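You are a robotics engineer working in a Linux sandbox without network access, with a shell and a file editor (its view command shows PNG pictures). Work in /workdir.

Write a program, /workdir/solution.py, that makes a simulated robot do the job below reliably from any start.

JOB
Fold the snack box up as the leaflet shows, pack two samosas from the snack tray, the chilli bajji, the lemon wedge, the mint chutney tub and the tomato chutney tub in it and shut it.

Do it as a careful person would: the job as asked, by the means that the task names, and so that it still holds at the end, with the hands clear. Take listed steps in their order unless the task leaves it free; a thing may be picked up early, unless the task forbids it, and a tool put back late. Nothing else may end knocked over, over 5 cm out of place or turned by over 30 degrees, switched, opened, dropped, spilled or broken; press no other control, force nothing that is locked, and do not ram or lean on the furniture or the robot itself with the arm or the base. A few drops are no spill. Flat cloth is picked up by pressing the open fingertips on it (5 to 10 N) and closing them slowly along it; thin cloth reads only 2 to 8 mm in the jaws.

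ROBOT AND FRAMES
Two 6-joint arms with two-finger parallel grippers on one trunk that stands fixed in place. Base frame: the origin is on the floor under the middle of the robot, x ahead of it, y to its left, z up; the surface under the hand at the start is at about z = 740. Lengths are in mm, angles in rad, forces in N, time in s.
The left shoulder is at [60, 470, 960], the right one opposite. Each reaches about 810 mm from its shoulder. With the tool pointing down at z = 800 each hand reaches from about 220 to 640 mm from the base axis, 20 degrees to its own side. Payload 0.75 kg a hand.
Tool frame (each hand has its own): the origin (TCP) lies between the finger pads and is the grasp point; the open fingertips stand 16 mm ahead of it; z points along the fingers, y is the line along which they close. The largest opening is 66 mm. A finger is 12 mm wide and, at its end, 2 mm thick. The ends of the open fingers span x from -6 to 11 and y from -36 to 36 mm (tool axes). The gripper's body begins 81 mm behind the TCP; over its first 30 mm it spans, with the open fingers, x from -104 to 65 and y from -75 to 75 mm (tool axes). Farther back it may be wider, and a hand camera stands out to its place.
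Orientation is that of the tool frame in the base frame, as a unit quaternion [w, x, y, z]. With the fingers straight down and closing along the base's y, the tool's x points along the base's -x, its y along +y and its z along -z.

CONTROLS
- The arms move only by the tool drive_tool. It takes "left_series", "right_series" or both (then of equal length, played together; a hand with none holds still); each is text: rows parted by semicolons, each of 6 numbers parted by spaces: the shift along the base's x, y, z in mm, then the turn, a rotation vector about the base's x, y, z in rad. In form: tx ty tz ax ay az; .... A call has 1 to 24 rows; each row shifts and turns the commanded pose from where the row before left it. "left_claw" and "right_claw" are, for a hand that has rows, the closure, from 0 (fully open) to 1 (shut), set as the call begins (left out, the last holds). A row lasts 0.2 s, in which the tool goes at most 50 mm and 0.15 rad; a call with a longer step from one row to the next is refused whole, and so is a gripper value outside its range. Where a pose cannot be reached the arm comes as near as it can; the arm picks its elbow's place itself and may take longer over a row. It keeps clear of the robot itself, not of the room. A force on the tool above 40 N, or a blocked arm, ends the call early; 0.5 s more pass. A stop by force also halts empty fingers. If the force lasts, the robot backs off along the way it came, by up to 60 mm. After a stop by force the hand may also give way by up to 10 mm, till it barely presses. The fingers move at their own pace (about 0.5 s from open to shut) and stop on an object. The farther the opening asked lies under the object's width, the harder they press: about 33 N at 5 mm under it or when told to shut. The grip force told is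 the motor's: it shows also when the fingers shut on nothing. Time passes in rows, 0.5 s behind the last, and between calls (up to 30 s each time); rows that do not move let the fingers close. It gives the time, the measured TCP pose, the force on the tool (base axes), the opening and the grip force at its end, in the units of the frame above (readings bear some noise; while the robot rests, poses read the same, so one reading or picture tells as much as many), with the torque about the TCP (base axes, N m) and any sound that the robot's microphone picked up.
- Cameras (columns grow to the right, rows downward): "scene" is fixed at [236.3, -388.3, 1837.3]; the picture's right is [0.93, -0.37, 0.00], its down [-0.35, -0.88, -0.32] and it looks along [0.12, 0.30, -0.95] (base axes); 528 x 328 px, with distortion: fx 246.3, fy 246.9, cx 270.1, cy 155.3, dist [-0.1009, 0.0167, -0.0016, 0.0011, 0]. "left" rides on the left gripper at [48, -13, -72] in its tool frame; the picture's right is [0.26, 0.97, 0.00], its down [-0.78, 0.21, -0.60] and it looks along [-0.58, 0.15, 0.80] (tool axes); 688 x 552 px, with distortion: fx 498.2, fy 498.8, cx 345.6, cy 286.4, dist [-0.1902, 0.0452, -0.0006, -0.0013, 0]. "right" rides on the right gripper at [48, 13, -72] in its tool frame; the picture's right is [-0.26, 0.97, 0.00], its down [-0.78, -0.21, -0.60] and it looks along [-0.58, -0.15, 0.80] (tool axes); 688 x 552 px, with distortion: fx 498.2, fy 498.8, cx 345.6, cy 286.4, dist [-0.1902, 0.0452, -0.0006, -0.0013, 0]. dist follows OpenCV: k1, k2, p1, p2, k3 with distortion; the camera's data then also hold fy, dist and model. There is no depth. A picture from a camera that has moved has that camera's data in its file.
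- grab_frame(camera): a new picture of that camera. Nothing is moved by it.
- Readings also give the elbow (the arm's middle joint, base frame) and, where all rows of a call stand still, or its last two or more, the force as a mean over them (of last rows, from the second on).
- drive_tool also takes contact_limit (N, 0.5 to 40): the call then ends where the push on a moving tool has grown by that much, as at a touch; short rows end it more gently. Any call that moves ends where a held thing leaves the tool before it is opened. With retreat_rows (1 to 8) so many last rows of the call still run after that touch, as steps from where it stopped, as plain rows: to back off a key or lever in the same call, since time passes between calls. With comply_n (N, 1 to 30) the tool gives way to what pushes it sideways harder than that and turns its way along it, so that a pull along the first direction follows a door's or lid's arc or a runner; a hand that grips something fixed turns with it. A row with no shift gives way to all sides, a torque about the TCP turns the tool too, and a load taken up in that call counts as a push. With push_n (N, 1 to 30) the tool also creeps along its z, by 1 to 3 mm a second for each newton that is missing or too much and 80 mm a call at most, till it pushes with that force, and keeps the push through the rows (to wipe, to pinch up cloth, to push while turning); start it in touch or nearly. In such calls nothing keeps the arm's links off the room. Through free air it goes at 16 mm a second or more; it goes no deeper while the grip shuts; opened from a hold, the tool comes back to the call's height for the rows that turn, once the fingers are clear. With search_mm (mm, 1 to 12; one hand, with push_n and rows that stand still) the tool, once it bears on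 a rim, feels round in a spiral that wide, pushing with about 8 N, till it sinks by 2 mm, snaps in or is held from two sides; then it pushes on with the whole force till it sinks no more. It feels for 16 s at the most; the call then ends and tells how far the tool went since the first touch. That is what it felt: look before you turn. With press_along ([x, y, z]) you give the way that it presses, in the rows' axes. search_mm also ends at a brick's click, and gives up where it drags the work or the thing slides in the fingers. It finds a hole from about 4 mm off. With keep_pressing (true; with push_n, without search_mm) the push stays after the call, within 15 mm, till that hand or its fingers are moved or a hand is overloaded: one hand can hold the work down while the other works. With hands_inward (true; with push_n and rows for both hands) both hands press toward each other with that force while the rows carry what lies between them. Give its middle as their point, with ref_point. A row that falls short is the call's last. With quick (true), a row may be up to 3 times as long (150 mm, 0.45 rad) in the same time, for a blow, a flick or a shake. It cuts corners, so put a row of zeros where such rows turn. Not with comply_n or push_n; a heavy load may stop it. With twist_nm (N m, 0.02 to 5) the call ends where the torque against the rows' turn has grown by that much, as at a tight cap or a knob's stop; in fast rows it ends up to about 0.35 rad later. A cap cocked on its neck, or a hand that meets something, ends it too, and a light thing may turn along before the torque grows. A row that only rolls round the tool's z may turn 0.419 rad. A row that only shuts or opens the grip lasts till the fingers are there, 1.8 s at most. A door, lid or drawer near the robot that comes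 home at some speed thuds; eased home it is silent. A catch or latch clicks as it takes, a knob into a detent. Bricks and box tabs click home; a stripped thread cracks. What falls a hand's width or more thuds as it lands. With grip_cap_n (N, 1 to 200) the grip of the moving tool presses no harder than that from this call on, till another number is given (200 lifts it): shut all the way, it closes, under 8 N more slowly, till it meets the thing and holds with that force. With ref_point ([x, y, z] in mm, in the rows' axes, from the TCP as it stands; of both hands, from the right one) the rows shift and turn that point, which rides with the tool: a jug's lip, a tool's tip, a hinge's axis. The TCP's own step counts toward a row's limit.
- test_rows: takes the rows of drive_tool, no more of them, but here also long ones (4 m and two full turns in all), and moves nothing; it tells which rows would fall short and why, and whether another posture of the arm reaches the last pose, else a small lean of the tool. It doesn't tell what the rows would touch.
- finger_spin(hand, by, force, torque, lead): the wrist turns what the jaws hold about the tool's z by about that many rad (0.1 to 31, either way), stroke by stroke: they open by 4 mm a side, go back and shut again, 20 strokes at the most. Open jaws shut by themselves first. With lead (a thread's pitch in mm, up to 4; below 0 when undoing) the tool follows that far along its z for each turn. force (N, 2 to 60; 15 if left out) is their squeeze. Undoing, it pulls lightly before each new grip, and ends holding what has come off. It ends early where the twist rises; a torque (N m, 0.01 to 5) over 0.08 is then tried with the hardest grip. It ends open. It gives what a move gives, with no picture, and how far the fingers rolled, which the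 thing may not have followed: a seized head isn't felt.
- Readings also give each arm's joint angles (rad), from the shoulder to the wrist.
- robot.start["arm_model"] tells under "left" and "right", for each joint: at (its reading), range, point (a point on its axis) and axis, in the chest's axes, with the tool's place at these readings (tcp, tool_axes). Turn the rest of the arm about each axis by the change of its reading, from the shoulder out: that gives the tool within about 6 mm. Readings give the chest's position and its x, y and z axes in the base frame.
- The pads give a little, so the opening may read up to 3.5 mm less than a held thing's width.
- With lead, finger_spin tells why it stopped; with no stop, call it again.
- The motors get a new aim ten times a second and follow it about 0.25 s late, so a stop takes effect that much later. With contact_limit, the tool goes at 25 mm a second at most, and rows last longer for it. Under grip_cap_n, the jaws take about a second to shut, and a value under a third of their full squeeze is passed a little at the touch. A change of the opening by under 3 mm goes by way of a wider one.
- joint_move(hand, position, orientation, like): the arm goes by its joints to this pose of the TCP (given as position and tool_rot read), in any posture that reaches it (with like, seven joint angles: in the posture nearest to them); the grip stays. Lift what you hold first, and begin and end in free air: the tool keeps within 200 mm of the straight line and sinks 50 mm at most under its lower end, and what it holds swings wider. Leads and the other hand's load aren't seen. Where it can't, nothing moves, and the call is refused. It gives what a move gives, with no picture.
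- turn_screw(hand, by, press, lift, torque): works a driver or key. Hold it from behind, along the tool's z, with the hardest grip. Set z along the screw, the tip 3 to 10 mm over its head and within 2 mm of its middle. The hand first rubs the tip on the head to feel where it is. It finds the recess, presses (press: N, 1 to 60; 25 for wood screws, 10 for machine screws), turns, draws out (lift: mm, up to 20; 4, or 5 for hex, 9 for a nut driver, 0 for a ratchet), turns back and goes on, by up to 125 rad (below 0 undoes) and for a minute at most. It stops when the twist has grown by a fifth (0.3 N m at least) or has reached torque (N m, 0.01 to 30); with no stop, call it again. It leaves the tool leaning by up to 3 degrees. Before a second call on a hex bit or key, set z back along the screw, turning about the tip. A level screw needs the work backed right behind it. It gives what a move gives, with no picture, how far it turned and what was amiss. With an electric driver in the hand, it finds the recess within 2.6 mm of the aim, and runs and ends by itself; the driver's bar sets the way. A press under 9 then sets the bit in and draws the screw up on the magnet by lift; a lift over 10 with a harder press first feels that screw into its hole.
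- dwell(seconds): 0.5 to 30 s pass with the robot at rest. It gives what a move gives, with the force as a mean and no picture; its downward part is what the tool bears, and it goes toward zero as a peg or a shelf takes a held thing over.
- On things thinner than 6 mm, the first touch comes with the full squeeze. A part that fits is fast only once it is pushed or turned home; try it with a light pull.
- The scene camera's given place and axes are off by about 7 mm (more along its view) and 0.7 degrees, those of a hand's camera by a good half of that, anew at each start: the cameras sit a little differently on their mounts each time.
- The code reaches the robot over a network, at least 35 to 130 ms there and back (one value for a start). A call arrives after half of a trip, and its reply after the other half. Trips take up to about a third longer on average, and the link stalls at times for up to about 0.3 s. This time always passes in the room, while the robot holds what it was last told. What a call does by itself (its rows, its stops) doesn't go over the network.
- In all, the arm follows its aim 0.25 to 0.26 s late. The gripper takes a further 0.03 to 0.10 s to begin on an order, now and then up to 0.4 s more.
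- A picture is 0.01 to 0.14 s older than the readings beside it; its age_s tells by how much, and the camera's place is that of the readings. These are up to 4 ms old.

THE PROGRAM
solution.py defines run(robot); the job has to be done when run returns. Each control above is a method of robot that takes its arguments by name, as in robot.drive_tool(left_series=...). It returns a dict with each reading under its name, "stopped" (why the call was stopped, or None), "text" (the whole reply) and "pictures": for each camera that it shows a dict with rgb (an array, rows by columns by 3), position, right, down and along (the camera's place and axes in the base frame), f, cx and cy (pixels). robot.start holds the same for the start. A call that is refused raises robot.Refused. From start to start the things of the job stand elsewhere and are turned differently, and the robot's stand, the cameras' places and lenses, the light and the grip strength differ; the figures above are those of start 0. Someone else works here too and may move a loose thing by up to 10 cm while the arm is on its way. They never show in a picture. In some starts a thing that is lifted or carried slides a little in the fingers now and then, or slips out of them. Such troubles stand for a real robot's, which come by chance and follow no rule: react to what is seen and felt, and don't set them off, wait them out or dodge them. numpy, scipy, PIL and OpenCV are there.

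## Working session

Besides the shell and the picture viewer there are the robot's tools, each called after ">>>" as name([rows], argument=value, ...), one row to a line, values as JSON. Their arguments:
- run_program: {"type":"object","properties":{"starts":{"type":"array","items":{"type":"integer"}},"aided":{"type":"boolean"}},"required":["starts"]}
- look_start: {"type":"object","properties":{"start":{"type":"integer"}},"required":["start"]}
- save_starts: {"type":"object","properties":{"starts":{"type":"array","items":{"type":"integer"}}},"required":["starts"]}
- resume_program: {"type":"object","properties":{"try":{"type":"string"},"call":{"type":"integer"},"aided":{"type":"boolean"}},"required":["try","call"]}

Start 0 reads:
t: 0.0
left_position: [348.7, 285.4, 1039.2]
left_tool_rot: [-0.007, 0.002, 1.0, 0.005]
left_contact_force: [-0.2, 0.1, 0.3]
left_ft_torque: [-0.02, -0.01, 0.02]
left_gripper_width: 65.8
left_grip_force: 0.0
left_joint angles: [0.569, -0.04, 0.0, 1.689, 0.0, 1.511, 0.565]
left_elbow: [100.7, 443.4, 1261.9]
right_position: [285.3, -37.5, 1060.0]
right_tool_rot: [-0.006, -0.004, 1.0, -0.01]
right_contact_force: [-0.5, 0.4, 0.2]
right_ft_torque: [-0.04, 0.0, -0.04]
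right_gripper_width: 66.3
right_grip_force: 0.1
right_joint angles: [1.089, 0.518, 0.0, 0.822, 0.002, 1.824, 1.082]
right_elbow: [153.9, -295.8, 1191.9]
chest position: [0.0, -0.1, 960.0]
chest axes: [[1.0, 0.0, 0.0], [0.0, 1.0, 0.0], [0.0, 0.0, 1.0]]
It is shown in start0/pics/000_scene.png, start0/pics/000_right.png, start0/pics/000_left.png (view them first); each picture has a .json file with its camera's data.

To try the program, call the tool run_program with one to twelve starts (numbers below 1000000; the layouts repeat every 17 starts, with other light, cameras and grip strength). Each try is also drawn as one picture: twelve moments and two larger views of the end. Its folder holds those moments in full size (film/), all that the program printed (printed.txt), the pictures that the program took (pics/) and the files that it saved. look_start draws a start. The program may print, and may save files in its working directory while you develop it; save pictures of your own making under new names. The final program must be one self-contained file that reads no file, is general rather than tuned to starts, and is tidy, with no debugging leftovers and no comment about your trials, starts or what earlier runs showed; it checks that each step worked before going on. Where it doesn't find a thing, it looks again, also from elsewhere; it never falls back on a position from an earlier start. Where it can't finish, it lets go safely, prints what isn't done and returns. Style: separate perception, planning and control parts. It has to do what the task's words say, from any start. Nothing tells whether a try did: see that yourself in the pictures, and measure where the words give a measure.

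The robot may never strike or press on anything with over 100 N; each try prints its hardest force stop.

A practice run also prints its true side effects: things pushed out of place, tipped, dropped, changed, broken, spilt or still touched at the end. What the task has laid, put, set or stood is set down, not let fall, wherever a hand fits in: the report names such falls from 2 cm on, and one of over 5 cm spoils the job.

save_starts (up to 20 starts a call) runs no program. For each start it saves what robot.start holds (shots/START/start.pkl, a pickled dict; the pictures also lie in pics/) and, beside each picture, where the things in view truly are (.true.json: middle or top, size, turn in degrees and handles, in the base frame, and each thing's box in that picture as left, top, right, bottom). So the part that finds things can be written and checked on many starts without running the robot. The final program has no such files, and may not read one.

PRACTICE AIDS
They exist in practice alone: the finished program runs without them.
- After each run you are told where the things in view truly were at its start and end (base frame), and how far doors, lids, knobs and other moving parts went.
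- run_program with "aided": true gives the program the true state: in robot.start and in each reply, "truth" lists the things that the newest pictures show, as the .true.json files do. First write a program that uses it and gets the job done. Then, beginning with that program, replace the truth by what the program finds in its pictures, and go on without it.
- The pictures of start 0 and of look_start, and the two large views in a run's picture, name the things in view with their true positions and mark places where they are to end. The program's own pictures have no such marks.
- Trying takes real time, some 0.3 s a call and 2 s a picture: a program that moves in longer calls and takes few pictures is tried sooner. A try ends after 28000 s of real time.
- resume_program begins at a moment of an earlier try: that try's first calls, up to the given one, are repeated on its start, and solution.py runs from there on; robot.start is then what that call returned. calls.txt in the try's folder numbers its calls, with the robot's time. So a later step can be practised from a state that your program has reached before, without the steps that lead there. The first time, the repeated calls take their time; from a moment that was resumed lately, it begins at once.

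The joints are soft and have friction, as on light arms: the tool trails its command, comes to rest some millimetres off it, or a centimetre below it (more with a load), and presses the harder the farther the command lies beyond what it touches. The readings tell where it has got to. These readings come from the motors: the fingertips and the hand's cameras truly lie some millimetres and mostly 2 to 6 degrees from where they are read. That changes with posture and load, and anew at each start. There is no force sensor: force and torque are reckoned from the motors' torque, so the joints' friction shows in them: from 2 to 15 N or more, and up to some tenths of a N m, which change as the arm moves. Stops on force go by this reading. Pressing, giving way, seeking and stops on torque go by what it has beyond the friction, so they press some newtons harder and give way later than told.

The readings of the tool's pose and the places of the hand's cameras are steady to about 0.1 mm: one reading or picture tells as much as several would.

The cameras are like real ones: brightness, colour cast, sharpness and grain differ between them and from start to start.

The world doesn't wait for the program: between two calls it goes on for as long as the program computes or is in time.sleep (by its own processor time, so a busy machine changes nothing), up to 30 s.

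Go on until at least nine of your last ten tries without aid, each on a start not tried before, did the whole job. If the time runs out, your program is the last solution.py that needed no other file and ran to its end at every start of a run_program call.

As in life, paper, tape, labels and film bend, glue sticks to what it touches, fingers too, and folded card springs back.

```bash
cd /workdir; ls -laR . | head -50; cat start0/pics/*.json; nproc; free -g; python3 --version
```

```text
.:
total 16
drwxr-xr-x  4 agent agent 4096 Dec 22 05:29 .
drwxr-xr-x 22 root  root  4096 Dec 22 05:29 ..
drwxr-xr-x  2 agent agent 4096 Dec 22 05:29 pics
drwxr-xr-x  3 agent agent 4096 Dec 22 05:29 start0

./pics:
total 8
drwxr-xr-x 2 agent agent 4096 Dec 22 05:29 .
drwxr-xr-x 4 agent agent 4096 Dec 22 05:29 ..

./start0:
total 12
drwxr-xr-x 3 agent agent 4096 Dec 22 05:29 .
drwxr-xr-x 4 agent agent 4096 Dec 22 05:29 ..
drwxr-xr-x 2 agent agent 4096 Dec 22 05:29 pics

./start0/pics:
total 1164
drwxr-xr-x 2 agent agent   4096 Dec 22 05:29 .
drwxr-xr-x 3 agent agent   4096 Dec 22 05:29 ..
-rw-r--r-- 1 agent agent    276 Jan  1  1970 000_left.json
-rw-r--r-- 1 agent agent 449068 Jan  1  1970 000_left.png
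-rw-r--r-- 1 agent agent    277 Jan  1  1970 000_right.json
-rw-r--r-- 1 agent agent 464577 Jan  1  1970 000_right.png
-rw-r--r-- 1 agent agent    276 Jan  1  1970 000_scene.json
-rw-r--r-- 1 agent agent 253033 Jan  1  1970 000_scene.png
{"position": [301.4, 271.7, 1112.1], "right": [-0.2538, 0.9672, 0.0123], "down": [0.7847, 0.1984, 0.5873], "along": [0.5656, 0.1587, -0.8093], "f": 498.2, "cx": 345.6, "cy": 286.4, "fy": 498.8, "dist": [-0.1902, 0.0452, -0.0006, -0.0013, 0], "model": "radial", "age_s": 0.045}{"position": [238.1, -22.7, 1132.4], "right": [0.2486, 0.9683, -0.0225], "down": [0.7839, -0.1876, 0.5919], "along": [0.569, -0.1648, -0.8057], "f": 498.2, "cx": 345.6, "cy": 286.4, "fy": 498.8, "dist": [-0.1902, 0.0452, -0.0006, -0.0013, 0], "model": "radial", "age_s": 0.045}{"position": [236.3, -388.3, 1837.3], "right": [0.9273, -0.3744, 0.0], "down": [-0.3546, -0.8783, -0.3208], "along": [0.1201, 0.2974, -0.9472], "f": 246.3, "cx": 270.1, "cy": 155.3, "fy": 246.9, "dist": [-0.1009, 0.0167, -0.0016, 0.0011, 0], "model": "radial", "age_s": 0.057}2
               total        used        free      shared  buff/cache   available
Mem:               3           0           3           0           0           3
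Swap:              0           0           0
Python 3.13.15
```

View /workdir/start0/pics/000_scene.png

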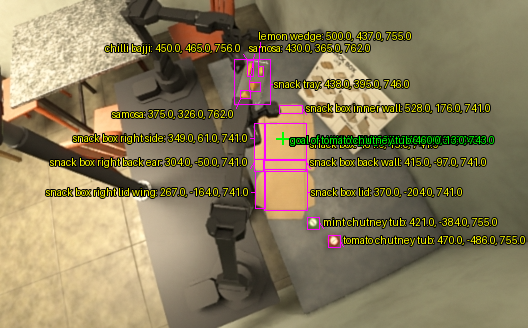

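View /workdir/start0/pics/000_right.png

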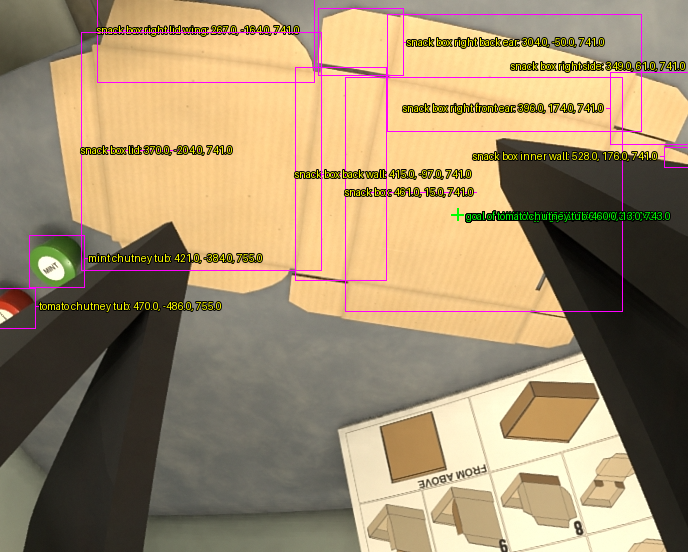

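View /workdir/start0/pics/000_left.png

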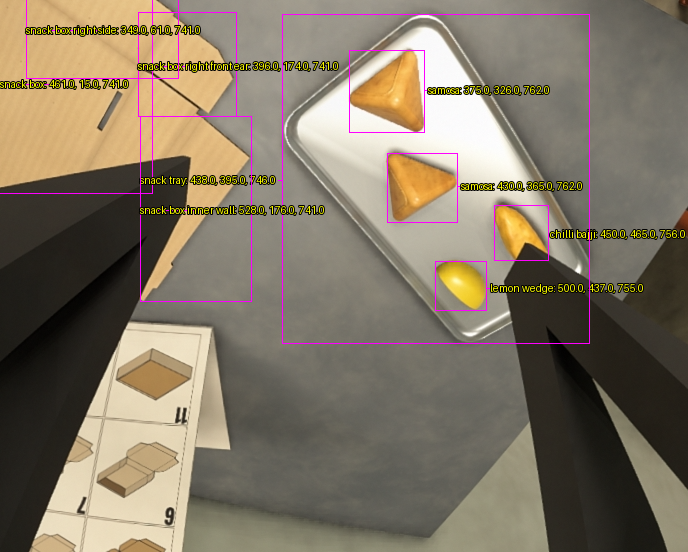

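>>> save_starts(starts=[0,1,2,3,4,5,6,7,8,9,10,11,12,13,14,15,16])

```text
shots/0: start.pkl, pics/000_scene.true.json, pics/000_right.true.json, pics/000_left.true.json
shots/1: start.pkl, pics/000_scene.true.json, pics/000_right.true.json, pics/000_left.true.json
shots/2: start.pkl, pics/000_scene.true.json, pics/000_right.true.json, pics/000_left.true.json
shots/3: start.pkl, pics/000_scene.true.json, pics/000_right.true.json, pics/000_left.true.json
shots/4: start.pkl, pics/000_scene.true.json, pics/000_right.true.json, pics/000_left.true.json
shots/5: start.pkl, pics/000_scene.true.json, pics/000_right.true.json, pics/000_left.true.json
shots/6: start.pkl, pics/000_scene.true.json, pics/000_right.true.json, pics/000_left.true.json
shots/7: start.pkl, pics/000_scene.true.json, pics/000_right.true.json, pics/000_left.true.json
shots/8: start.pkl, pics/000_scene.true.json, pics/000_right.true.json, pics/000_left.true.json
shots/9: start.pkl, pics/000_scene.true.json, pics/000_right.true.json, pics/000_left.true.json
shots/10: start.pkl, pics/000_scene.true.json, pics/000_right.true.json, pics/000_left.true.json
shots/11: start.pkl, pics/000_scene.true.json, pics/000_right.true.json, pics/000_left.true.json
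shots/12: start.pkl, pics/000_scene.true.json, pics/000_right.true.json, pics/000_left.true.json
shots/13: start.pkl, pics/000_scene.true.json, pics/000_right.true.json, pics/000_left.true.json
shots/14: start.pkl, pics/000_scene.true.json, pics/000_right.true.json, pics/000_left.true.json
shots/15: start.pkl, pics/000_scene.true.json, pics/000_right.true.json, pics/000_left.true.json
shots/16: start.pkl, pics/000_scene.true.json, pics/000_right.true.json, pics/000_left.true.json
```

```bash
cd /workdir; ls -R shots | head -30; ls pics | head; cat shots/0/*scene*.true.json; pip list 2>/dev/null
```

```text
shots:
0
1
10
11
12
13
14
15
16
2
3
4
5
6
7
8
9

shots/0:
pics
start.pkl

shots/0/pics:
000_left.json
000_left.png
000_left.true.json
000_right.json
000_right.png
000_right.true.jsoncat: 'shots/0/*scene*.true.json': No such file or directory
```

```bash
cd /workdir; cat shots/0/pics/000_scene.true.json; echo; cat shots/0/pics/000_right.true.json; echo; python3 -c "
import pickle
d=pickle.load(open('shots/0/start.pkl','rb'))
for k,v in d.items():
    if k=='pictures':
        for c,p in v.items(): print(c,{a:(b if a!='rgb' else b.shape) for a,b in p.items()})
    else: print(k,':',v)
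"; python3 -c "
import importlib.metadata as m
print([(d.name,d.version) for d in m.distributions()])"
```

```text
{"time_s": 0.0, "things": [{"name": "snack box", "centre": [461.0, 15.0, 741.0], "size": [193.0, 193.0, 3.0], "yaw": 158.0, "tilt": 0, "foot_top_z": [740.0, 743.0], "box": [264, 123, 306, 160]}, {"name": "samosa", "centre": [375.0, 326.0, 762.0], "size": [57.0, 52.0, 37.0], "yaw": -34.0, "tilt": 0, "foot_top_z": [744.0, 781.0], "box": [240, 90, 250, 98]}, {"name": "snack box inside", "top": [460.0, 13.0, 743.0], "size": [166.0, 156.0], "yaw": 158.0}, {"name": "samosa", "centre": [430.0, 365.0, 762.0], "size": [57.0, 52.0, 37.0], "yaw": 26.0, "tilt": 0, "foot_top_z": [744.0, 781.0], "box": [249, 82, 260, 91]}, {"name": "chilli bajji", "centre": [450.0, 465.0, 756.0], "size": [88.0, 28.0, 25.0], "yaw": 56.0, "tilt": 0, "foot_top_z": [744.0, 769.0], "box": [247, 60, 253, 76]}, {"name": "lemon wedge", "centre": [500.0, 437.0, 755.0], "size": [56.0, 23.0, 23.0], "yaw": 66.0, "tilt": 0, "foot_top_z": [744.0, 767.0], "box": [258, 66, 263, 76]}, {"name": "mint chutney tub", "centre": [421.0, -384.0, 755.0], "size": [50.0, 50.0, 31.0], "yaw": 104.0, "tilt": 0, "foot_top_z": [740.0, 771.0], "box": [307, 217, 319, 229]}, {"name": "tomato chutney tub", "centre": [470.0, -486.0, 755.0], "size": [50.0, 50.0, 31.0], "yaw": 14.0, "tilt": 0, "foot_top_z": [740.0, 771.0], "box": [328, 235, 340, 247]}, {"name": "snack box right back ear", "centre": [304.0, -50.0, 741.0], "handles": [[300.0, -71.0, 741.0]], "moves": "turns", "axis": [-0.92, 0.38, 0.0], "pivot": [313.0, -25.0, 741.0], "now": 0.0, "shut_open": [90.0, 0.0], "box": [254, 159, 263, 171]}, {"name": "snack box right front ear", "centre": [396.0, 174.0, 741.0], "handles": [[409.0, 193.0, 741.0]], "moves": "turns", "axis":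 [0.92, -0.38, 0.0], "pivot": [384.0, 147.0, 741.0], "now": -0.0, "shut_open": [90.0, 0.0]}, {"name": "snack tray", "centre": [438.0, 395.0, 746.0], "size": [140.0, 270.0, 12.0], "yaw": -34.0, "tilt": 0, "foot_top_z": [740.0, 752.0], "box": [234, 59, 270, 104]}, {"name": "snack box right side", "centre": [349.0, 61.0, 741.0], "moves": "turns", "axis": [0.38, 0.92, 0.0], "pivot": [372.0, 52.0, 741.0], "now": 0.0, "shut_open": [90.0, 0.0], "box": [254, 123, 265, 159]}, {"name": "snack box right lid wing", "centre": [267.0, -164.0, 741.0], "handles": [[250.0, -169.0, 741.0]], "moves": "turns", "axis": [0.38, 0.92, 0.0], "pivot": [285.0, -168.0, 741.0], "now": 0.0, "shut_open": [90.0, 0.0], "box": [255, 171, 265, 208]}, {"name": "snack box back wall", "centre": [415.0, -97.0, 741.0], "moves": "turns", "axis": [-0.92, 0.38, 0.0], "pivot": [424.0, -75.0, 741.0], "now": -0.0, "shut_open": [90.0, 0.0], "box": [264, 159, 306, 171]}, {"name": "snack box lid", "centre": [370.0, -204.0, 741.0], "moves": "turns", "axis": [-0.92, 0.38, 0.0], "pivot": [406.0, -119.0, 741.0], "now": 0.0, "shut_open": [90.0, 0.0], "box": [264, 169, 307, 210]}, {"name": "snack box inner wall", "centre": [528.0, 176.0, 741.0], "handles": [[534.0, 191.0, 741.0]], "moves": "turns", "axis": [0.92, -0.38, 0.0], "pivot": [519.0, 155.0, 741.0], "now": 0.0, "shut_open": [90.0, 0.0], "box": [279, 105, 302, 113]}]}
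{"time_s": 0.0, "things": [{"name": "snack box", "centre": [461.0, 15.0, 741.0], "size": [193.0, 193.0, 3.0], "yaw": 158.0, "tilt": 0, "foot_top_z": [740.0, 743.0], "box": [345, 77, 622, 311]}, {"name": "samosa", "centre": [375.0, 326.0, 762.0], "size": [57.0, 52.0, 37.0], "yaw": -34.0, "tilt": 0, "foot_top_z": [744.0, 781.0]}, {"name": "snack box inside", "top": [460.0, 13.0, 743.0], "size": [166.0, 156.0], "yaw": 158.0}, {"name": "samosa", "centre": [430.0, 365.0, 762.0], "size": [57.0, 52.0, 37.0], "yaw": 26.0, "tilt": 0, "foot_top_z": [744.0, 781.0]}, {"name": "chilli bajji", "centre": [450.0, 465.0, 756.0], "size": [88.0, 28.0, 25.0], "yaw": 56.0, "tilt": 0, "foot_top_z": [744.0, 769.0]}, {"name": "lemon wedge", "centre": [500.0, 437.0, 755.0], "size": [56.0, 23.0, 23.0], "yaw": 66.0, "tilt": 0, "foot_top_z": [744.0, 767.0]}, {"name": "mint chutney tub", "centre": [421.0, -384.0, 755.0], "size": [50.0, 50.0, 31.0], "yaw": 104.0, "tilt": 0, "foot_top_z": [740.0, 771.0], "box": [29, 235, 84, 287]}, {"name": "tomato chutney tub", "centre": [470.0, -486.0, 755.0], "size": [50.0, 50.0, 31.0], "yaw": 14.0, "tilt": 0, "foot_top_z": [740.0, 771.0], "box": [-13, 288, 35, 328]}, {"name": "snack box right back ear", "centre": [304.0, -50.0, 741.0], "handles": [[300.0, -71.0, 741.0]], "moves": "turns", "axis": [-0.92, 0.38, 0.0], "pivot": [313.0, -25.0, 741.0], "now": 0.0, "shut_open": [90.0, 0.0], "box": [318, 8, 403, 75]}, {"name": "snack box right front ear", "centre": [396.0, 174.0, 741.0], "handles": [[409.0, 193.0, 741.0]], "moves": "turns", "axis": [0.92, -0.38, 0.0], "pivot": [384.0, 147.0, 741.0], "now": -0.0, "shut_open": [90.0, 0.0], "box": [610, 72, 695, 144]}, {"name": "snack tray", "centre": [438.0, 395.0, 746.0], "size": [140.0, 270.0, 12.0], "yaw": -34.0, "tilt":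 0, "foot_top_z": [740.0, 752.0]}, {"name": "snack box right side", "centre": [349.0, 61.0, 741.0], "moves": "turns", "axis": [0.38, 0.92, 0.0], "pivot": [372.0, 52.0, 741.0], "now": 0.0, "shut_open": [90.0, 0.0], "box": [387, 14, 641, 131]}, {"name": "snack box right lid wing", "centre": [267.0, -164.0, 741.0], "handles": [[250.0, -169.0, 741.0]], "moves": "turns", "axis": [0.38, 0.92, 0.0], "pivot": [285.0, -168.0, 741.0], "now": 0.0, "shut_open": [90.0, 0.0], "box": [97, -17, 314, 82]}, {"name": "snack box back wall", "centre": [415.0, -97.0, 741.0], "moves": "turns", "axis": [-0.92, 0.38, 0.0], "pivot": [424.0, -75.0, 741.0], "now": -0.0, "shut_open": [90.0, 0.0], "box": [295, 67, 386, 280]}, {"name": "snack box lid", "centre": [370.0, -204.0, 741.0], "moves": "turns", "axis": [-0.92, 0.38, 0.0], "pivot": [406.0, -119.0, 741.0], "now": 0.0, "shut_open": [90.0, 0.0], "box": [81, 32, 321, 270]}, {"name": "snack box inner wall", "centre": [528.0, 176.0, 741.0], "handles": [[534.0, 191.0, 741.0]], "moves": "turns", "axis": [0.92, -0.38, 0.0], "pivot": [519.0, 155.0, 741.0], "now": 0.0, "shut_open": [90.0, 0.0], "box": [664, 147, 710, 167]}]}
stopped : None
text : t: 0.0
left_position: [348.7, 285.4, 1039.2]
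left_tool_rot: [-0.007, 0.002, 1.0, 0.005]
left_contact_force: [-0.2, 0.1, 0.3]
left_ft_torque: [-0.02, -0.01, 0.02]
left_gripper_width: 65.8
left_grip_force: 0.0
left_joint angles: [0.569, -0.04, 0.0, 1.689, 0.0, 1.511, 0.565]
left_elbow: [100.7, 443.4, 1261.9]
right_position: [285.3, -37.5, 1060.0]
right_tool_rot: [-0.006, -0.004, 1.0, -0.01]
right_contact_force: [-0.5, 0.4, 0.2]
right_ft_torque: [-0.04, 0.0, -0.04]
right_gripper_width: 66.3
right_grip_force: 0.1
right_joint angles: [1.089, 0.518, 0.0, 0.822, 0.002, 1.824, 1.082]
right_elbow: [153.9, -295.8, 1191.9]
chest position: [0.0, -0.1, 960.0]
chest axes: [[1.0, 0.0, 0.0], [0.0, 1.0, 0.0], [0.0, 0.0, 1.0]]
t : 0.0
left_position : [348.7, 285.4, 1039.2]
left_tool_rot : [-0.007, 0.002, 1.0, 0.005]
left_contact_force : [-0.2, 0.1, 0.3]
left_ft_torque : [-0.02, -0.01, 0.02]
left_gripper_width : 65.8
left_grip_force : 0.0
left_joint angles : [0.569, -0.04, 0.0, 1.689, 0.0, 1.511, 0.565]
left_elbow : [100.7, 443.4, 1261.9]
right_position : [285.3, -37.5, 1060.0]
right_tool_rot : [-0.006, -0.004, 1.0, -0.01]
right_contact_force : [-0.5, 0.4, 0.2]
right_ft_torque : [-0.04, 0.0, -0.04]
right_gripper_width : 66.3
right_grip_force : 0.1
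right_joint angles : [1.089, 0.518, 0.0, 0.822, 0.002, 1.824, 1.082]
right_elbow : [153.9, -295.8, 1191.9]
chest position : [0.0, -0.1, 960.0]
chest axes : [[1.0, 0.0, 0.0], [0.0, 1.0, 0.0], [0.0, 0.0, 1.0]]
scene {'position': array([ 236.3, -388.3, 1837.3]), 'right': array([ 0.9273, -0.3744,  0.    ]), 'down': array([-0.3546, -0.8783, -0.3208]), 'along': array([ 0.1201,  0.2974, -0.9472]), 'f': 246.3, 'cx': 270.1, 'cy': 155.3, 'fy': 246.9, 'dist': array([-0.1009,  0.0167, -0.0016,  0.0011,  0.    ]), 'model': 'radial', 'age_s': 0.057, 'rgb': (328, 528, 3)}
right {'position': array([ 238.1,  -22.7, 1132.4]), 'right': array([ 0.2486,  0.9683, -0.0225]), 'down': array([ 0.7839, -0.1876,  0.5919]), 'along': array([ 0.569 , -0.1648, -0.8057]), 'f': 498.2, 'cx': 345.6, 'cy': 286.4, 'fy': 498.8, 'dist': array([-0.1902,  0.0452, -0.0006, -0.0013,  0.    ]), 'model': 'radial', 'age_s': 0.045, 'rgb': (552, 688, 3)}
left {'position': array([ 301.4,  271.7, 1112.1]), 'right': array([-0.2538,  0.9672,  0.0123]), 'down': array([0.7847, 0.1984, 0.5873]), 'along': array([ 0.5656,  0.1587, -0.8093]), 'f': 498.2, 'cx': 345.6, 'cy': 286.4, 'fy': 498.8, 'dist': array([-0.1902,  0.0452, -0.0006, -0.0013,  0.    ]), 'model': 'radial', 'age_s': 0.045, 'rgb': (552, 688, 3)}
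arm_model : {'left': {'at': [0.56933, -0.04049, 0.0, 1.6893, -0.00035, 1.51128, 0.56584], 'range': [[-3.05433, 3.05433], [-1.81514, 1.22173], [0.0, 0.0], [0.03491, 3.10669], [-3.05433, 3.05433], [-1.8326, 2.19911], [-3.05433, 3.05433]], 'point': [[60.0, 470.0, -48.0], [60.0, 470.0, 0.0], [60.0, 470.0, 0.0], [99.9, 444.5, 302.2], [267.8, 337.0, 286.6], [351.8, 283.2, 278.8], [350.2, 284.3, 174.1]], 'axis': [[0.0, 0.0, -1.0], [0.5391, 0.8422, 0.0], [0.0, 0.0, 0.0], [0.5391, 0.8422, 0.0], [-0.8397, 0.5374, 0.078], [0.5391, 0.8422, 0.0003], [0.0155, -0.0102, 0.9998]], 'slides': [False, False, False, False, False, False, False], 'tcp': [348.8, 285.3, 79.1], 'tool_axes': [[-0.9999, 0.0027, 0.0147], [0.0029, 0.9999, 0.0102], [-0.0147, 0.0102, -0.9998]]}, 'right': {'at': [1.08996, 0.51784, 0.0, 0.8224, 0.00209, 1.82404, 1.0828], 'range': [[-3.05433, 3.05433], [-1.81514, 1.22173], [0.0, 0.0], [0.03491, 3.10669], [-3.05433, 3.05433], [-1.8326, 2.19911], [-3.05433, 3.05433]], 'point': [[60.0, -470.0, -48.1], [60.0, -470.0, 0.0], [60.0, -470.0, 0.0], [152.6, -292.5, 231.2], [242.7, -119.8, 276.9], [287.7, -33.5, 299.7], [286.4, -35.5, 195.0]], 'axis': [[0.0, 0.0, 1.0], [-0.8866, 0.4625, 0.0], [0.0, 0.0, 0.0], [-0.8866, 0.4625, 0.0], [0.4503, 0.8631, 0.2285], [-0.8868, 0.4621, 0.002], [-0.0123, -0.0192, -0.9997]], 'slides': [False, False, False, False, False, False, False], 'tcp': [285.3, -37.4, 100.1], 'tool_axes': [[-0.9999, -0.0067, 0.0117], [-0.007, 0.9998, -0.0192], [-0.0115, -0.0192, -0.9997]]}}
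[('opencv-python-headless', '4.12.0.88'), ('PyOpenGL', '3.1.10'), ('scipy', '1.16.1'), ('pillow', '12.3.0'), ('fsspec', '2024.12.0'), ('numpy', '2.3.5'), ('absl-py', '2.2.2'), ('glfw', '2.10.0'), ('mujoco', '3.10.0'), ('etils', '1.12.0'), ('typing_extensions', '4.15.0'), ('importlib_resources', '6.4.4'), ('zipp', '3.21.0')]
```

```bash
cd /workdir; mkdir -p v; python3 -c "
import pickle, numpy as np, cv2, json
ims=[]
for s in range(17):
    d=pickle.load(open(f'shots/{s}/start.pkl','rb'))
    im=d['pictures']['scene']['rgb'][:,:,::-1].copy()
    cv2.putText(im,str(s),(5,25),0,0.8,(0,0,255),2)
    ims.append(im)
    T=json.load(open(f'shots/{s}/pics/000_scene.true.json'))['things']
    print(s, 'L',d['left_position'],'R',d['right_position'], d['chest position'], d['pictures']['scene']['position'])
    for t in T:
        if 'size' in t and 'centre' in t: print('    ',t['name'],t['centre'],t['size'],t['yaw'],t['foot_top_z'])
ims.append(ims[0]*0)
cv2.imwrite('v/a.png',np.vstack([np.hstack(ims[i:i+3]) for i in range(0,9,3)]))
cv2.imwrite('v/b.png',np.vstack([np.hstack(ims[i:i+3]) for i in range(9,18,3)]))
"
```

```text
0 L [348.7, 285.4, 1039.2] R [285.3, -37.5, 1060.0] [0.0, -0.1, 960.0] [ 236.3 -388.3 1837.3]
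     snack box [461.0, 15.0, 741.0] [193.0, 193.0, 3.0] 158.0 [740.0, 743.0]
     samosa [375.0, 326.0, 762.0] [57.0, 52.0, 37.0] -34.0 [744.0, 781.0]
     samosa [430.0, 365.0, 762.0] [57.0, 52.0, 37.0] 26.0 [744.0, 781.0]
     chilli bajji [450.0, 465.0, 756.0] [88.0, 28.0, 25.0] 56.0 [744.0, 769.0]
     lemon wedge [500.0, 437.0, 755.0] [56.0, 23.0, 23.0] 66.0 [744.0, 767.0]
     mint chutney tub [421.0, -384.0, 755.0] [50.0, 50.0, 31.0] 104.0 [740.0, 771.0]
     tomato chutney tub [470.0, -486.0, 755.0] [50.0, 50.0, 31.0] 14.0 [740.0, 771.0]
     snack tray [438.0, 395.0, 746.0] [140.0, 270.0, 12.0] -34.0 [740.0, 752.0]
1 L [409.5, 379.6, 978.8] R [301.6, -580.9, 1036.1] [-0.2, -0.0, 960.2] [ 1.7250e+02 -4.0000e-01  1.9251e+03]
     snack box [469.0, 71.0, 741.0] [193.0, 193.0, 3.0] -179.0 [740.0, 743.0]
     samosa [437.0, 501.0, 762.0] [57.0, 52.0, 37.0] 178.0 [744.0, 781.0]
     samosa [504.0, 510.0, 762.0] [57.0, 52.0, 37.0] 118.0 [744.0, 781.0]
     chilli bajji [371.0, 423.0, 756.0] [88.0, 28.0, 25.0] -152.0 [744.0, 769.0]
     lemon wedge [340.0, 472.0, 755.0] [56.0, 23.0, 23.0] -142.0 [744.0, 767.0]
     mint chutney tub [467.0, -361.0, 755.0] [50.0, 50.0, 31.0] 55.0 [740.0, 771.0]
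     tomato chutney tub [414.0, -472.0, 755.0] [50.0, 50.0, 31.0] 47.0 [740.0, 771.0]
     snack tray [415.0, 479.0, 746.0] [140.0, 270.0, 12.0] 118.0 [740.0, 752.0]
2 L [306.4, 737.1, 1055.5] R [338.6, -97.5, 993.6] [-0.0, -0.1, 959.8] [ -65.2  744.6 1714.6]
     snack box [424.0, -28.0, 741.0] [193.0, 193.0, 3.0] 170.0 [740.0, 743.0]
     samosa [589.0, 349.0, 762.0] [57.0, 52.0, 37.0] -73.0 [744.0, 781.0]
     samosa [558.0, 410.0, 762.0] [57.0, 52.0, 37.0] -133.0 [744.0, 781.0]
     chilli bajji [684.0, 313.0, 756.0] [88.0, 28.0, 25.0] -43.0 [744.0, 769.0]
     lemon wedge [648.0, 268.0, 755.0] [56.0, 23.0, 23.0] -33.0 [744.0, 767.0]
     mint chutney tub [380.0, -489.0, 755.0] [50.0, 50.0, 31.0] -46.0 [740.0, 771.0]
     tomato chutney tub [504.0, -466.0, 755.0] [50.0, 50.0, 31.0] -18.0 [740.0, 771.0]
3 L [363.8, 205.3, 1030.2] R [330.7, -121.9, 1042.7] [0.1, -0.1, 960.1] [ -29.5  -66.  1805.3]
     snack box [429.0, -191.0, 741.0] [193.0, 193.0, 3.0] 29.0 [740.0, 743.0]
     samosa [325.0, 375.0, 762.0] [57.0, 52.0, 37.0] -99.0 [744.0, 781.0]
     samosa [324.0, 443.0, 762.0] [57.0, 52.0, 37.0] -159.0 [744.0, 781.0]
     chilli bajji [395.0, 302.0, 756.0] [88.0, 28.0, 25.0] -69.0 [744.0, 769.0]
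     lemon wedge [343.0, 276.0, 755.0] [56.0, 23.0, 23.0] -59.0 [744.0, 767.0]
     mint chutney tub [241.0, -328.0, 755.0] [50.0, 50.0, 31.0] 162.0 [740.0, 771.0]
     tomato chutney tub [362.0, -452.0, 755.0] [50.0, 50.0, 31.0] -133.0 [740.0, 771.0]
     snack tray [344.0, 352.0, 746.0] [140.0, 270.0, 12.0] -159.0 [740.0, 752.0]
4 L [297.3, 743.3, 1002.5] R [386.4, -155.6, 968.5] [-0.1, 0.1, 960.0] [ -46.2  146.8 2264.3]
     snack box [380.0, -4.0, 741.0] [193.0, 193.0, 3.0] 174.0 [740.0, 743.0]
     samosa [682.0, 363.0, 762.0] [57.0, 52.0, 37.0] 165.0 [744.0, 781.0]
     samosa [749.0, 357.0, 762.0] [57.0, 52.0, 37.0] 105.0 [744.0, 781.0]
     chilli bajji [601.0, 301.0, 756.0] [88.0, 28.0, 25.0] -165.0 [744.0, 769.0]
     lemon wedge [581.0, 356.0, 755.0] [56.0, 23.0, 23.0] -155.0 [744.0, 767.0]
     mint chutney tub [533.0, -470.0, 755.0] [50.0, 50.0, 31.0] -131.0 [740.0, 771.0]
     tomato chutney tub [537.0, -384.0, 755.0] [50.0, 50.0, 31.0] -121.0 [740.0, 771.0]
5 L [431.0, 386.4, 977.0] R [349.1, -41.8, 1006.4] [-0.1, -0.0, 960.0] [ -79.2  174.2 2169.4]
     snack box [437.0, 62.0, 741.0] [193.0, 193.0, 3.0] 176.0 [740.0, 743.0]
     samosa [574.0, 366.0, 762.0] [57.0, 52.0, 37.0] 87.0 [744.0, 781.0]
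     samosa [581.0, 299.0, 762.0] [57.0, 52.0, 37.0] 27.0 [744.0, 781.0]
     chilli bajji [497.0, 433.0, 756.0] [88.0, 28.0, 25.0] 117.0 [744.0, 769.0]
     lemon wedge [546.0, 463.0, 755.0] [56.0, 23.0, 23.0] 127.0 [744.0, 767.0]
     mint chutney tub [377.0, -496.0, 755.0] [50.0, 50.0, 31.0] -133.0 [740.0, 771.0]
     tomato chutney tub [276.0, -292.0, 755.0] [50.0, 50.0, 31.0] 101.0 [740.0, 771.0]
     snack tray [552.0, 388.0, 746.0] [140.0, 270.0, 12.0] 27.0 [740.0, 752.0]
6 L [360.8, 323.8, 976.3] R [349.0, -34.7, 967.9] [0.0, -0.0, 959.9] [  -7.6  205.5 1786.6]
     snack box [332.0, 39.0, 741.0] [193.0, 193.0, 3.0] 174.0 [740.0, 743.0]
     samosa [391.0, 365.0, 762.0] [57.0, 52.0, 37.0] -40.0 [744.0, 781.0]
     samosa [333.0, 399.0, 762.0] [57.0, 52.0, 37.0] -100.0 [744.0, 781.0]
     chilli bajji [490.0, 386.0, 756.0] [88.0, 28.0, 25.0] -10.0 [744.0, 769.0]
     lemon wedge [485.0, 329.0, 755.0] [56.0, 23.0, 23.0] 0.0 [744.0, 767.0]
     mint chutney tub [263.0, -388.0, 755.0] [50.0, 50.0, 31.0] -67.0 [740.0, 771.0]
     tomato chutney tub [377.0, -389.0, 755.0] [50.0, 50.0, 31.0] -102.0 [740.0, 771.0]
     snack tray [421.0, 369.0, 746.0] [140.0, 270.0, 12.0] -100.0 [740.0, 752.0]
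7 L [383.1, 166.8, 969.0] R [333.8, -113.2, 1012.6] [0.1, 0.1, 960.2] [  68.4  163.4 2206.4]
     snack box [359.0, -87.0, 741.0] [193.0, 193.0, 3.0] -161.0 [740.0, 743.0]
     samosa [406.0, 247.0, 762.0] [57.0, 52.0, 37.0] -28.0 [744.0, 781.0]
     samosa [456.0, 292.0, 762.0] [57.0, 52.0, 37.0] 32.0 [744.0, 781.0]
     chilli bajji [467.0, 393.0, 756.0] [88.0, 28.0, 25.0] 62.0 [744.0, 769.0]
     lemon wedge [519.0, 370.0, 755.0] [56.0, 23.0, 23.0] 72.0 [744.0, 767.0]
     mint chutney tub [627.0, -444.0, 755.0] [50.0, 50.0, 31.0] 63.0 [740.0, 771.0]
     tomato chutney tub [336.0, -577.0, 755.0] [50.0, 50.0, 31.0] -10.0 [740.0, 771.0]
     snack tray [462.0, 322.0, 746.0] [140.0, 270.0, 12.0] -28.0 [740.0, 752.0]
8 L [334.0, 295.4, 1063.8] R [341.1, -85.2, 970.6] [-0.0, 0.2, 960.0] [ 114.3  285.2 1822.6]
     snack box [422.0, 31.0, 741.0] [193.0, 193.0, 3.0] 177.0 [740.0, 743.0]
     samosa [569.0, 425.0, 762.0] [57.0, 52.0, 37.0] 92.0 [744.0, 781.0]
     samosa [505.0, 446.0, 762.0] [57.0, 52.0, 37.0] 152.0 [744.0, 781.0]
     chilli bajji [412.0, 405.0, 756.0] [88.0, 28.0, 25.0] -178.0 [744.0, 769.0]
     lemon wedge [405.0, 462.0, 755.0] [56.0, 23.0, 23.0] -168.0 [744.0, 767.0]
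     mint chutney tub [642.0, -427.0, 755.0] [50.0, 50.0, 31.0] 151.0 [740.0, 771.0]
     tomato chutney tub [315.0, -388.0, 755.0] [50.0, 50.0, 31.0] 179.0 [740.0, 771.0]
9 L [417.6, 290.8, 991.6] R [333.4, -113.5, 1002.4] [0.1, 0.0, 960.0] [ 180.9  -17.7 1831.1]
     snack box [362.0, -20.0, 741.0] [193.0, 193.0, 3.0] 165.0 [740.0, 743.0]
     samosa [375.0, 367.0, 762.0] [57.0, 52.0, 37.0] -128.0 [744.0, 781.0]
     samosa [406.0, 426.0, 762.0] [57.0, 52.0, 37.0] 172.0 [744.0, 781.0]
     chilli bajji [400.0, 268.0, 756.0] [88.0, 28.0, 25.0] -98.0 [744.0, 769.0]
     lemon wedge [342.0, 271.0, 755.0] [56.0, 23.0, 23.0] -88.0 [744.0, 767.0]
     mint chutney tub [549.0, -372.0, 755.0] [50.0, 50.0, 31.0] -14.0 [740.0, 771.0]
     tomato chutney tub [376.0, -478.0, 755.0] [50.0, 50.0, 31.0] -30.0 [740.0, 771.0]
     snack tray [380.0, 337.0, 746.0] [140.0, 270.0, 12.0] 172.0 [740.0, 752.0]
10 L [280.2, 757.3, 1015.0] R [340.5, -88.2, 972.2] [-0.1, 0.1, 960.2] [  25.6   -9.8 1952.7]
     snack box [419.0, 44.0, 741.0] [193.0, 193.0, 3.0] -176.0 [740.0, 743.0]
     samosa [577.0, 458.0, 762.0] [57.0, 52.0, 37.0] -146.0 [744.0, 781.0]
     samosa [594.0, 393.0, 762.0] [57.0, 52.0, 37.0] -86.0 [744.0, 781.0]
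     chilli bajji [678.0, 337.0, 756.0] [88.0, 28.0, 25.0] -56.0 [744.0, 769.0]
     lemon wedge [634.0, 300.0, 755.0] [56.0, 23.0, 23.0] -46.0 [744.0, 767.0]
     mint chutney tub [360.0, -512.0, 755.0] [50.0, 50.0, 31.0] -71.0 [740.0, 771.0]
     tomato chutney tub [368.0, -385.0, 755.0] [50.0, 50.0, 31.0] 74.0 [740.0, 771.0]
11 L [361.9, 209.1, 1049.8] R [281.0, -614.6, 941.1] [-0.2, -0.1, 960.0] [ 132.1  167.5 1855.4]
     snack box [472.0, -16.0, 741.0] [193.0, 193.0, 3.0] 179.0 [740.0, 743.0]
     samosa [528.0, 332.0, 762.0] [57.0, 52.0, 37.0] 45.0 [744.0, 781.0]
     samosa [499.0, 393.0, 762.0] [57.0, 52.0, 37.0] 105.0 [744.0, 781.0]
     chilli bajji [405.0, 432.0, 756.0] [88.0, 28.0, 25.0] 135.0 [744.0, 769.0]
     lemon wedge [442.0, 476.0, 755.0] [56.0, 23.0, 23.0] 145.0 [744.0, 767.0]
     mint chutney tub [418.0, -469.0, 755.0] [50.0, 50.0, 31.0] 57.0 [740.0, 771.0]
     tomato chutney tub [658.0, -376.0, 755.0] [50.0, 50.0, 31.0] -22.0 [740.0, 771.0]
     snack tray [472.0, 407.0, 746.0] [140.0, 270.0, 12.0] 45.0 [740.0, 752.0]
12 L [328.9, 713.4, 1049.7] R [329.8, -126.8, 1007.0] [-0.1, -0.1, 960.2] [ 114.4   73.1 1981.3]
     snack box [392.0, -49.0, 741.0] [193.0, 193.0, 3.0] 179.0 [740.0, 743.0]
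     samosa [465.0, 308.0, 762.0] [57.0, 52.0, 37.0] -105.0 [744.0, 781.0]
     samosa [520.0, 270.0, 762.0] [57.0, 52.0, 37.0] -45.0 [744.0, 781.0]
     chilli bajji [621.0, 283.0, 756.0] [88.0, 28.0, 25.0] -15.0 [744.0, 769.0]
     lemon wedge [611.0, 227.0, 755.0] [56.0, 23.0, 23.0] -5.0 [744.0, 767.0]
     mint chutney tub [535.0, -433.0, 755.0] [50.0, 50.0, 31.0] -118.0 [740.0, 771.0]
     tomato chutney tub [483.0, -553.0, 755.0] [50.0, 50.0, 31.0] -14.0 [740.0, 771.0]
13 L [353.0, 224.4, 1025.6] R [395.3, -129.8, 969.6] [0.1, 0.1, 959.9] [ 162.8  260.4 2155.7]
     snack box [438.0, -32.0, 741.0] [193.0, 193.0, 3.0] 169.0 [740.0, 743.0]
     samosa [488.0, 349.0, 762.0] [57.0, 52.0, 37.0] 163.0 [744.0, 781.0]
     samosa [555.0, 342.0, 762.0] [57.0, 52.0, 37.0] 103.0 [744.0, 781.0]
     chilli bajji [405.0, 290.0, 756.0] [88.0, 28.0, 25.0] -167.0 [744.0, 769.0]
     lemon wedge [387.0, 345.0, 755.0] [56.0, 23.0, 23.0] -157.0 [744.0, 767.0]
     mint chutney tub [566.0, -440.0, 755.0] [50.0, 50.0, 31.0] -9.0 [740.0, 771.0]
     tomato chutney tub [422.0, -486.0, 755.0] [50.0, 50.0, 31.0] 140.0 [740.0, 771.0]
14 L [400.1, 221.9, 1015.0] R [401.9, -197.9, 965.6] [-0.0, -0.0, 959.9] [ -18.3  936.6 2223.8]
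     snack box [448.0, -47.0, 741.0] [193.0, 193.0, 3.0] 173.0 [740.0, 743.0]
     samosa [583.0, 335.0, 762.0] [57.0, 52.0, 37.0] 161.0 [744.0, 781.0]
     samosa [650.0, 324.0, 762.0] [57.0, 52.0, 37.0] 101.0 [744.0, 781.0]
     chilli bajji [498.0, 280.0, 756.0] [88.0, 28.0, 25.0] -169.0 [744.0, 769.0]
     lemon wedge [483.0, 336.0, 755.0] [56.0, 23.0, 23.0] -159.0 [744.0, 767.0]
     mint chutney tub [395.0, -500.0, 755.0] [50.0, 50.0, 31.0] -27.0 [740.0, 771.0]
     tomato chutney tub [587.0, -502.0, 755.0] [50.0, 50.0, 31.0] -36.0 [740.0, 771.0]
15 L [375.4, 279.8, 1035.8] R [347.9, -53.8, 1029.9] [-0.1, -0.1, 960.0] [ -16.6 -331.9 2107.5]
     snack box [457.0, 21.0, 741.0] [193.0, 193.0, 3.0] 180.0 [740.0, 743.0]
     samosa [492.0, 417.0, 762.0] [57.0, 52.0, 37.0] 162.0 [744.0, 781.0]
     samosa [559.0, 407.0, 762.0] [57.0, 52.0, 37.0] 102.0 [744.0, 781.0]
     chilli bajji [408.0, 360.0, 756.0] [88.0, 28.0, 25.0] -168.0 [744.0, 769.0]
     lemon wedge [392.0, 415.0, 755.0] [56.0, 23.0, 23.0] -158.0 [744.0, 767.0]
     mint chutney tub [353.0, -388.0, 755.0] [50.0, 50.0, 31.0] 40.0 [740.0, 771.0]
     tomato chutney tub [548.0, -442.0, 755.0] [50.0, 50.0, 31.0] -22.0 [740.0, 771.0]
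     snack tray [466.0, 402.0, 746.0] [140.0, 270.0, 12.0] 102.0 [740.0, 752.0]
16 L [401.1, 308.5, 1019.8] R [287.5, -18.7, 1063.1] [-0.2, -0.3, 960.0] [ -44.6  349.1 2173.6]
     snack box [375.0, 76.0, 741.0] [193.0, 193.0, 3.0] 176.0 [740.0, 743.0]
     samosa [508.0, 491.0, 762.0] [57.0, 52.0, 37.0] -150.0 [744.0, 781.0]
     samosa [519.0, 424.0, 762.0] [57.0, 52.0, 37.0] -90.0 [744.0, 781.0]
     chilli bajji [598.0, 361.0, 756.0] [88.0, 28.0, 25.0] -60.0 [744.0, 769.0]
     lemon wedge [551.0, 329.0, 755.0] [56.0, 23.0, 23.0] -51.0 [744.0, 767.0]
     mint chutney tub [327.0, -348.0, 755.0] [50.0, 50.0, 31.0] -151.0 [740.0, 771.0]
     tomato chutney tub [338.0, -503.0, 755.0] [50.0, 50.0, 31.0] 9.0 [740.0, 771.0]
     snack tray [541.0, 404.0, 746.0] [140.0, 270.0, 12.0] -150.0 [740.0, 752.0]
```

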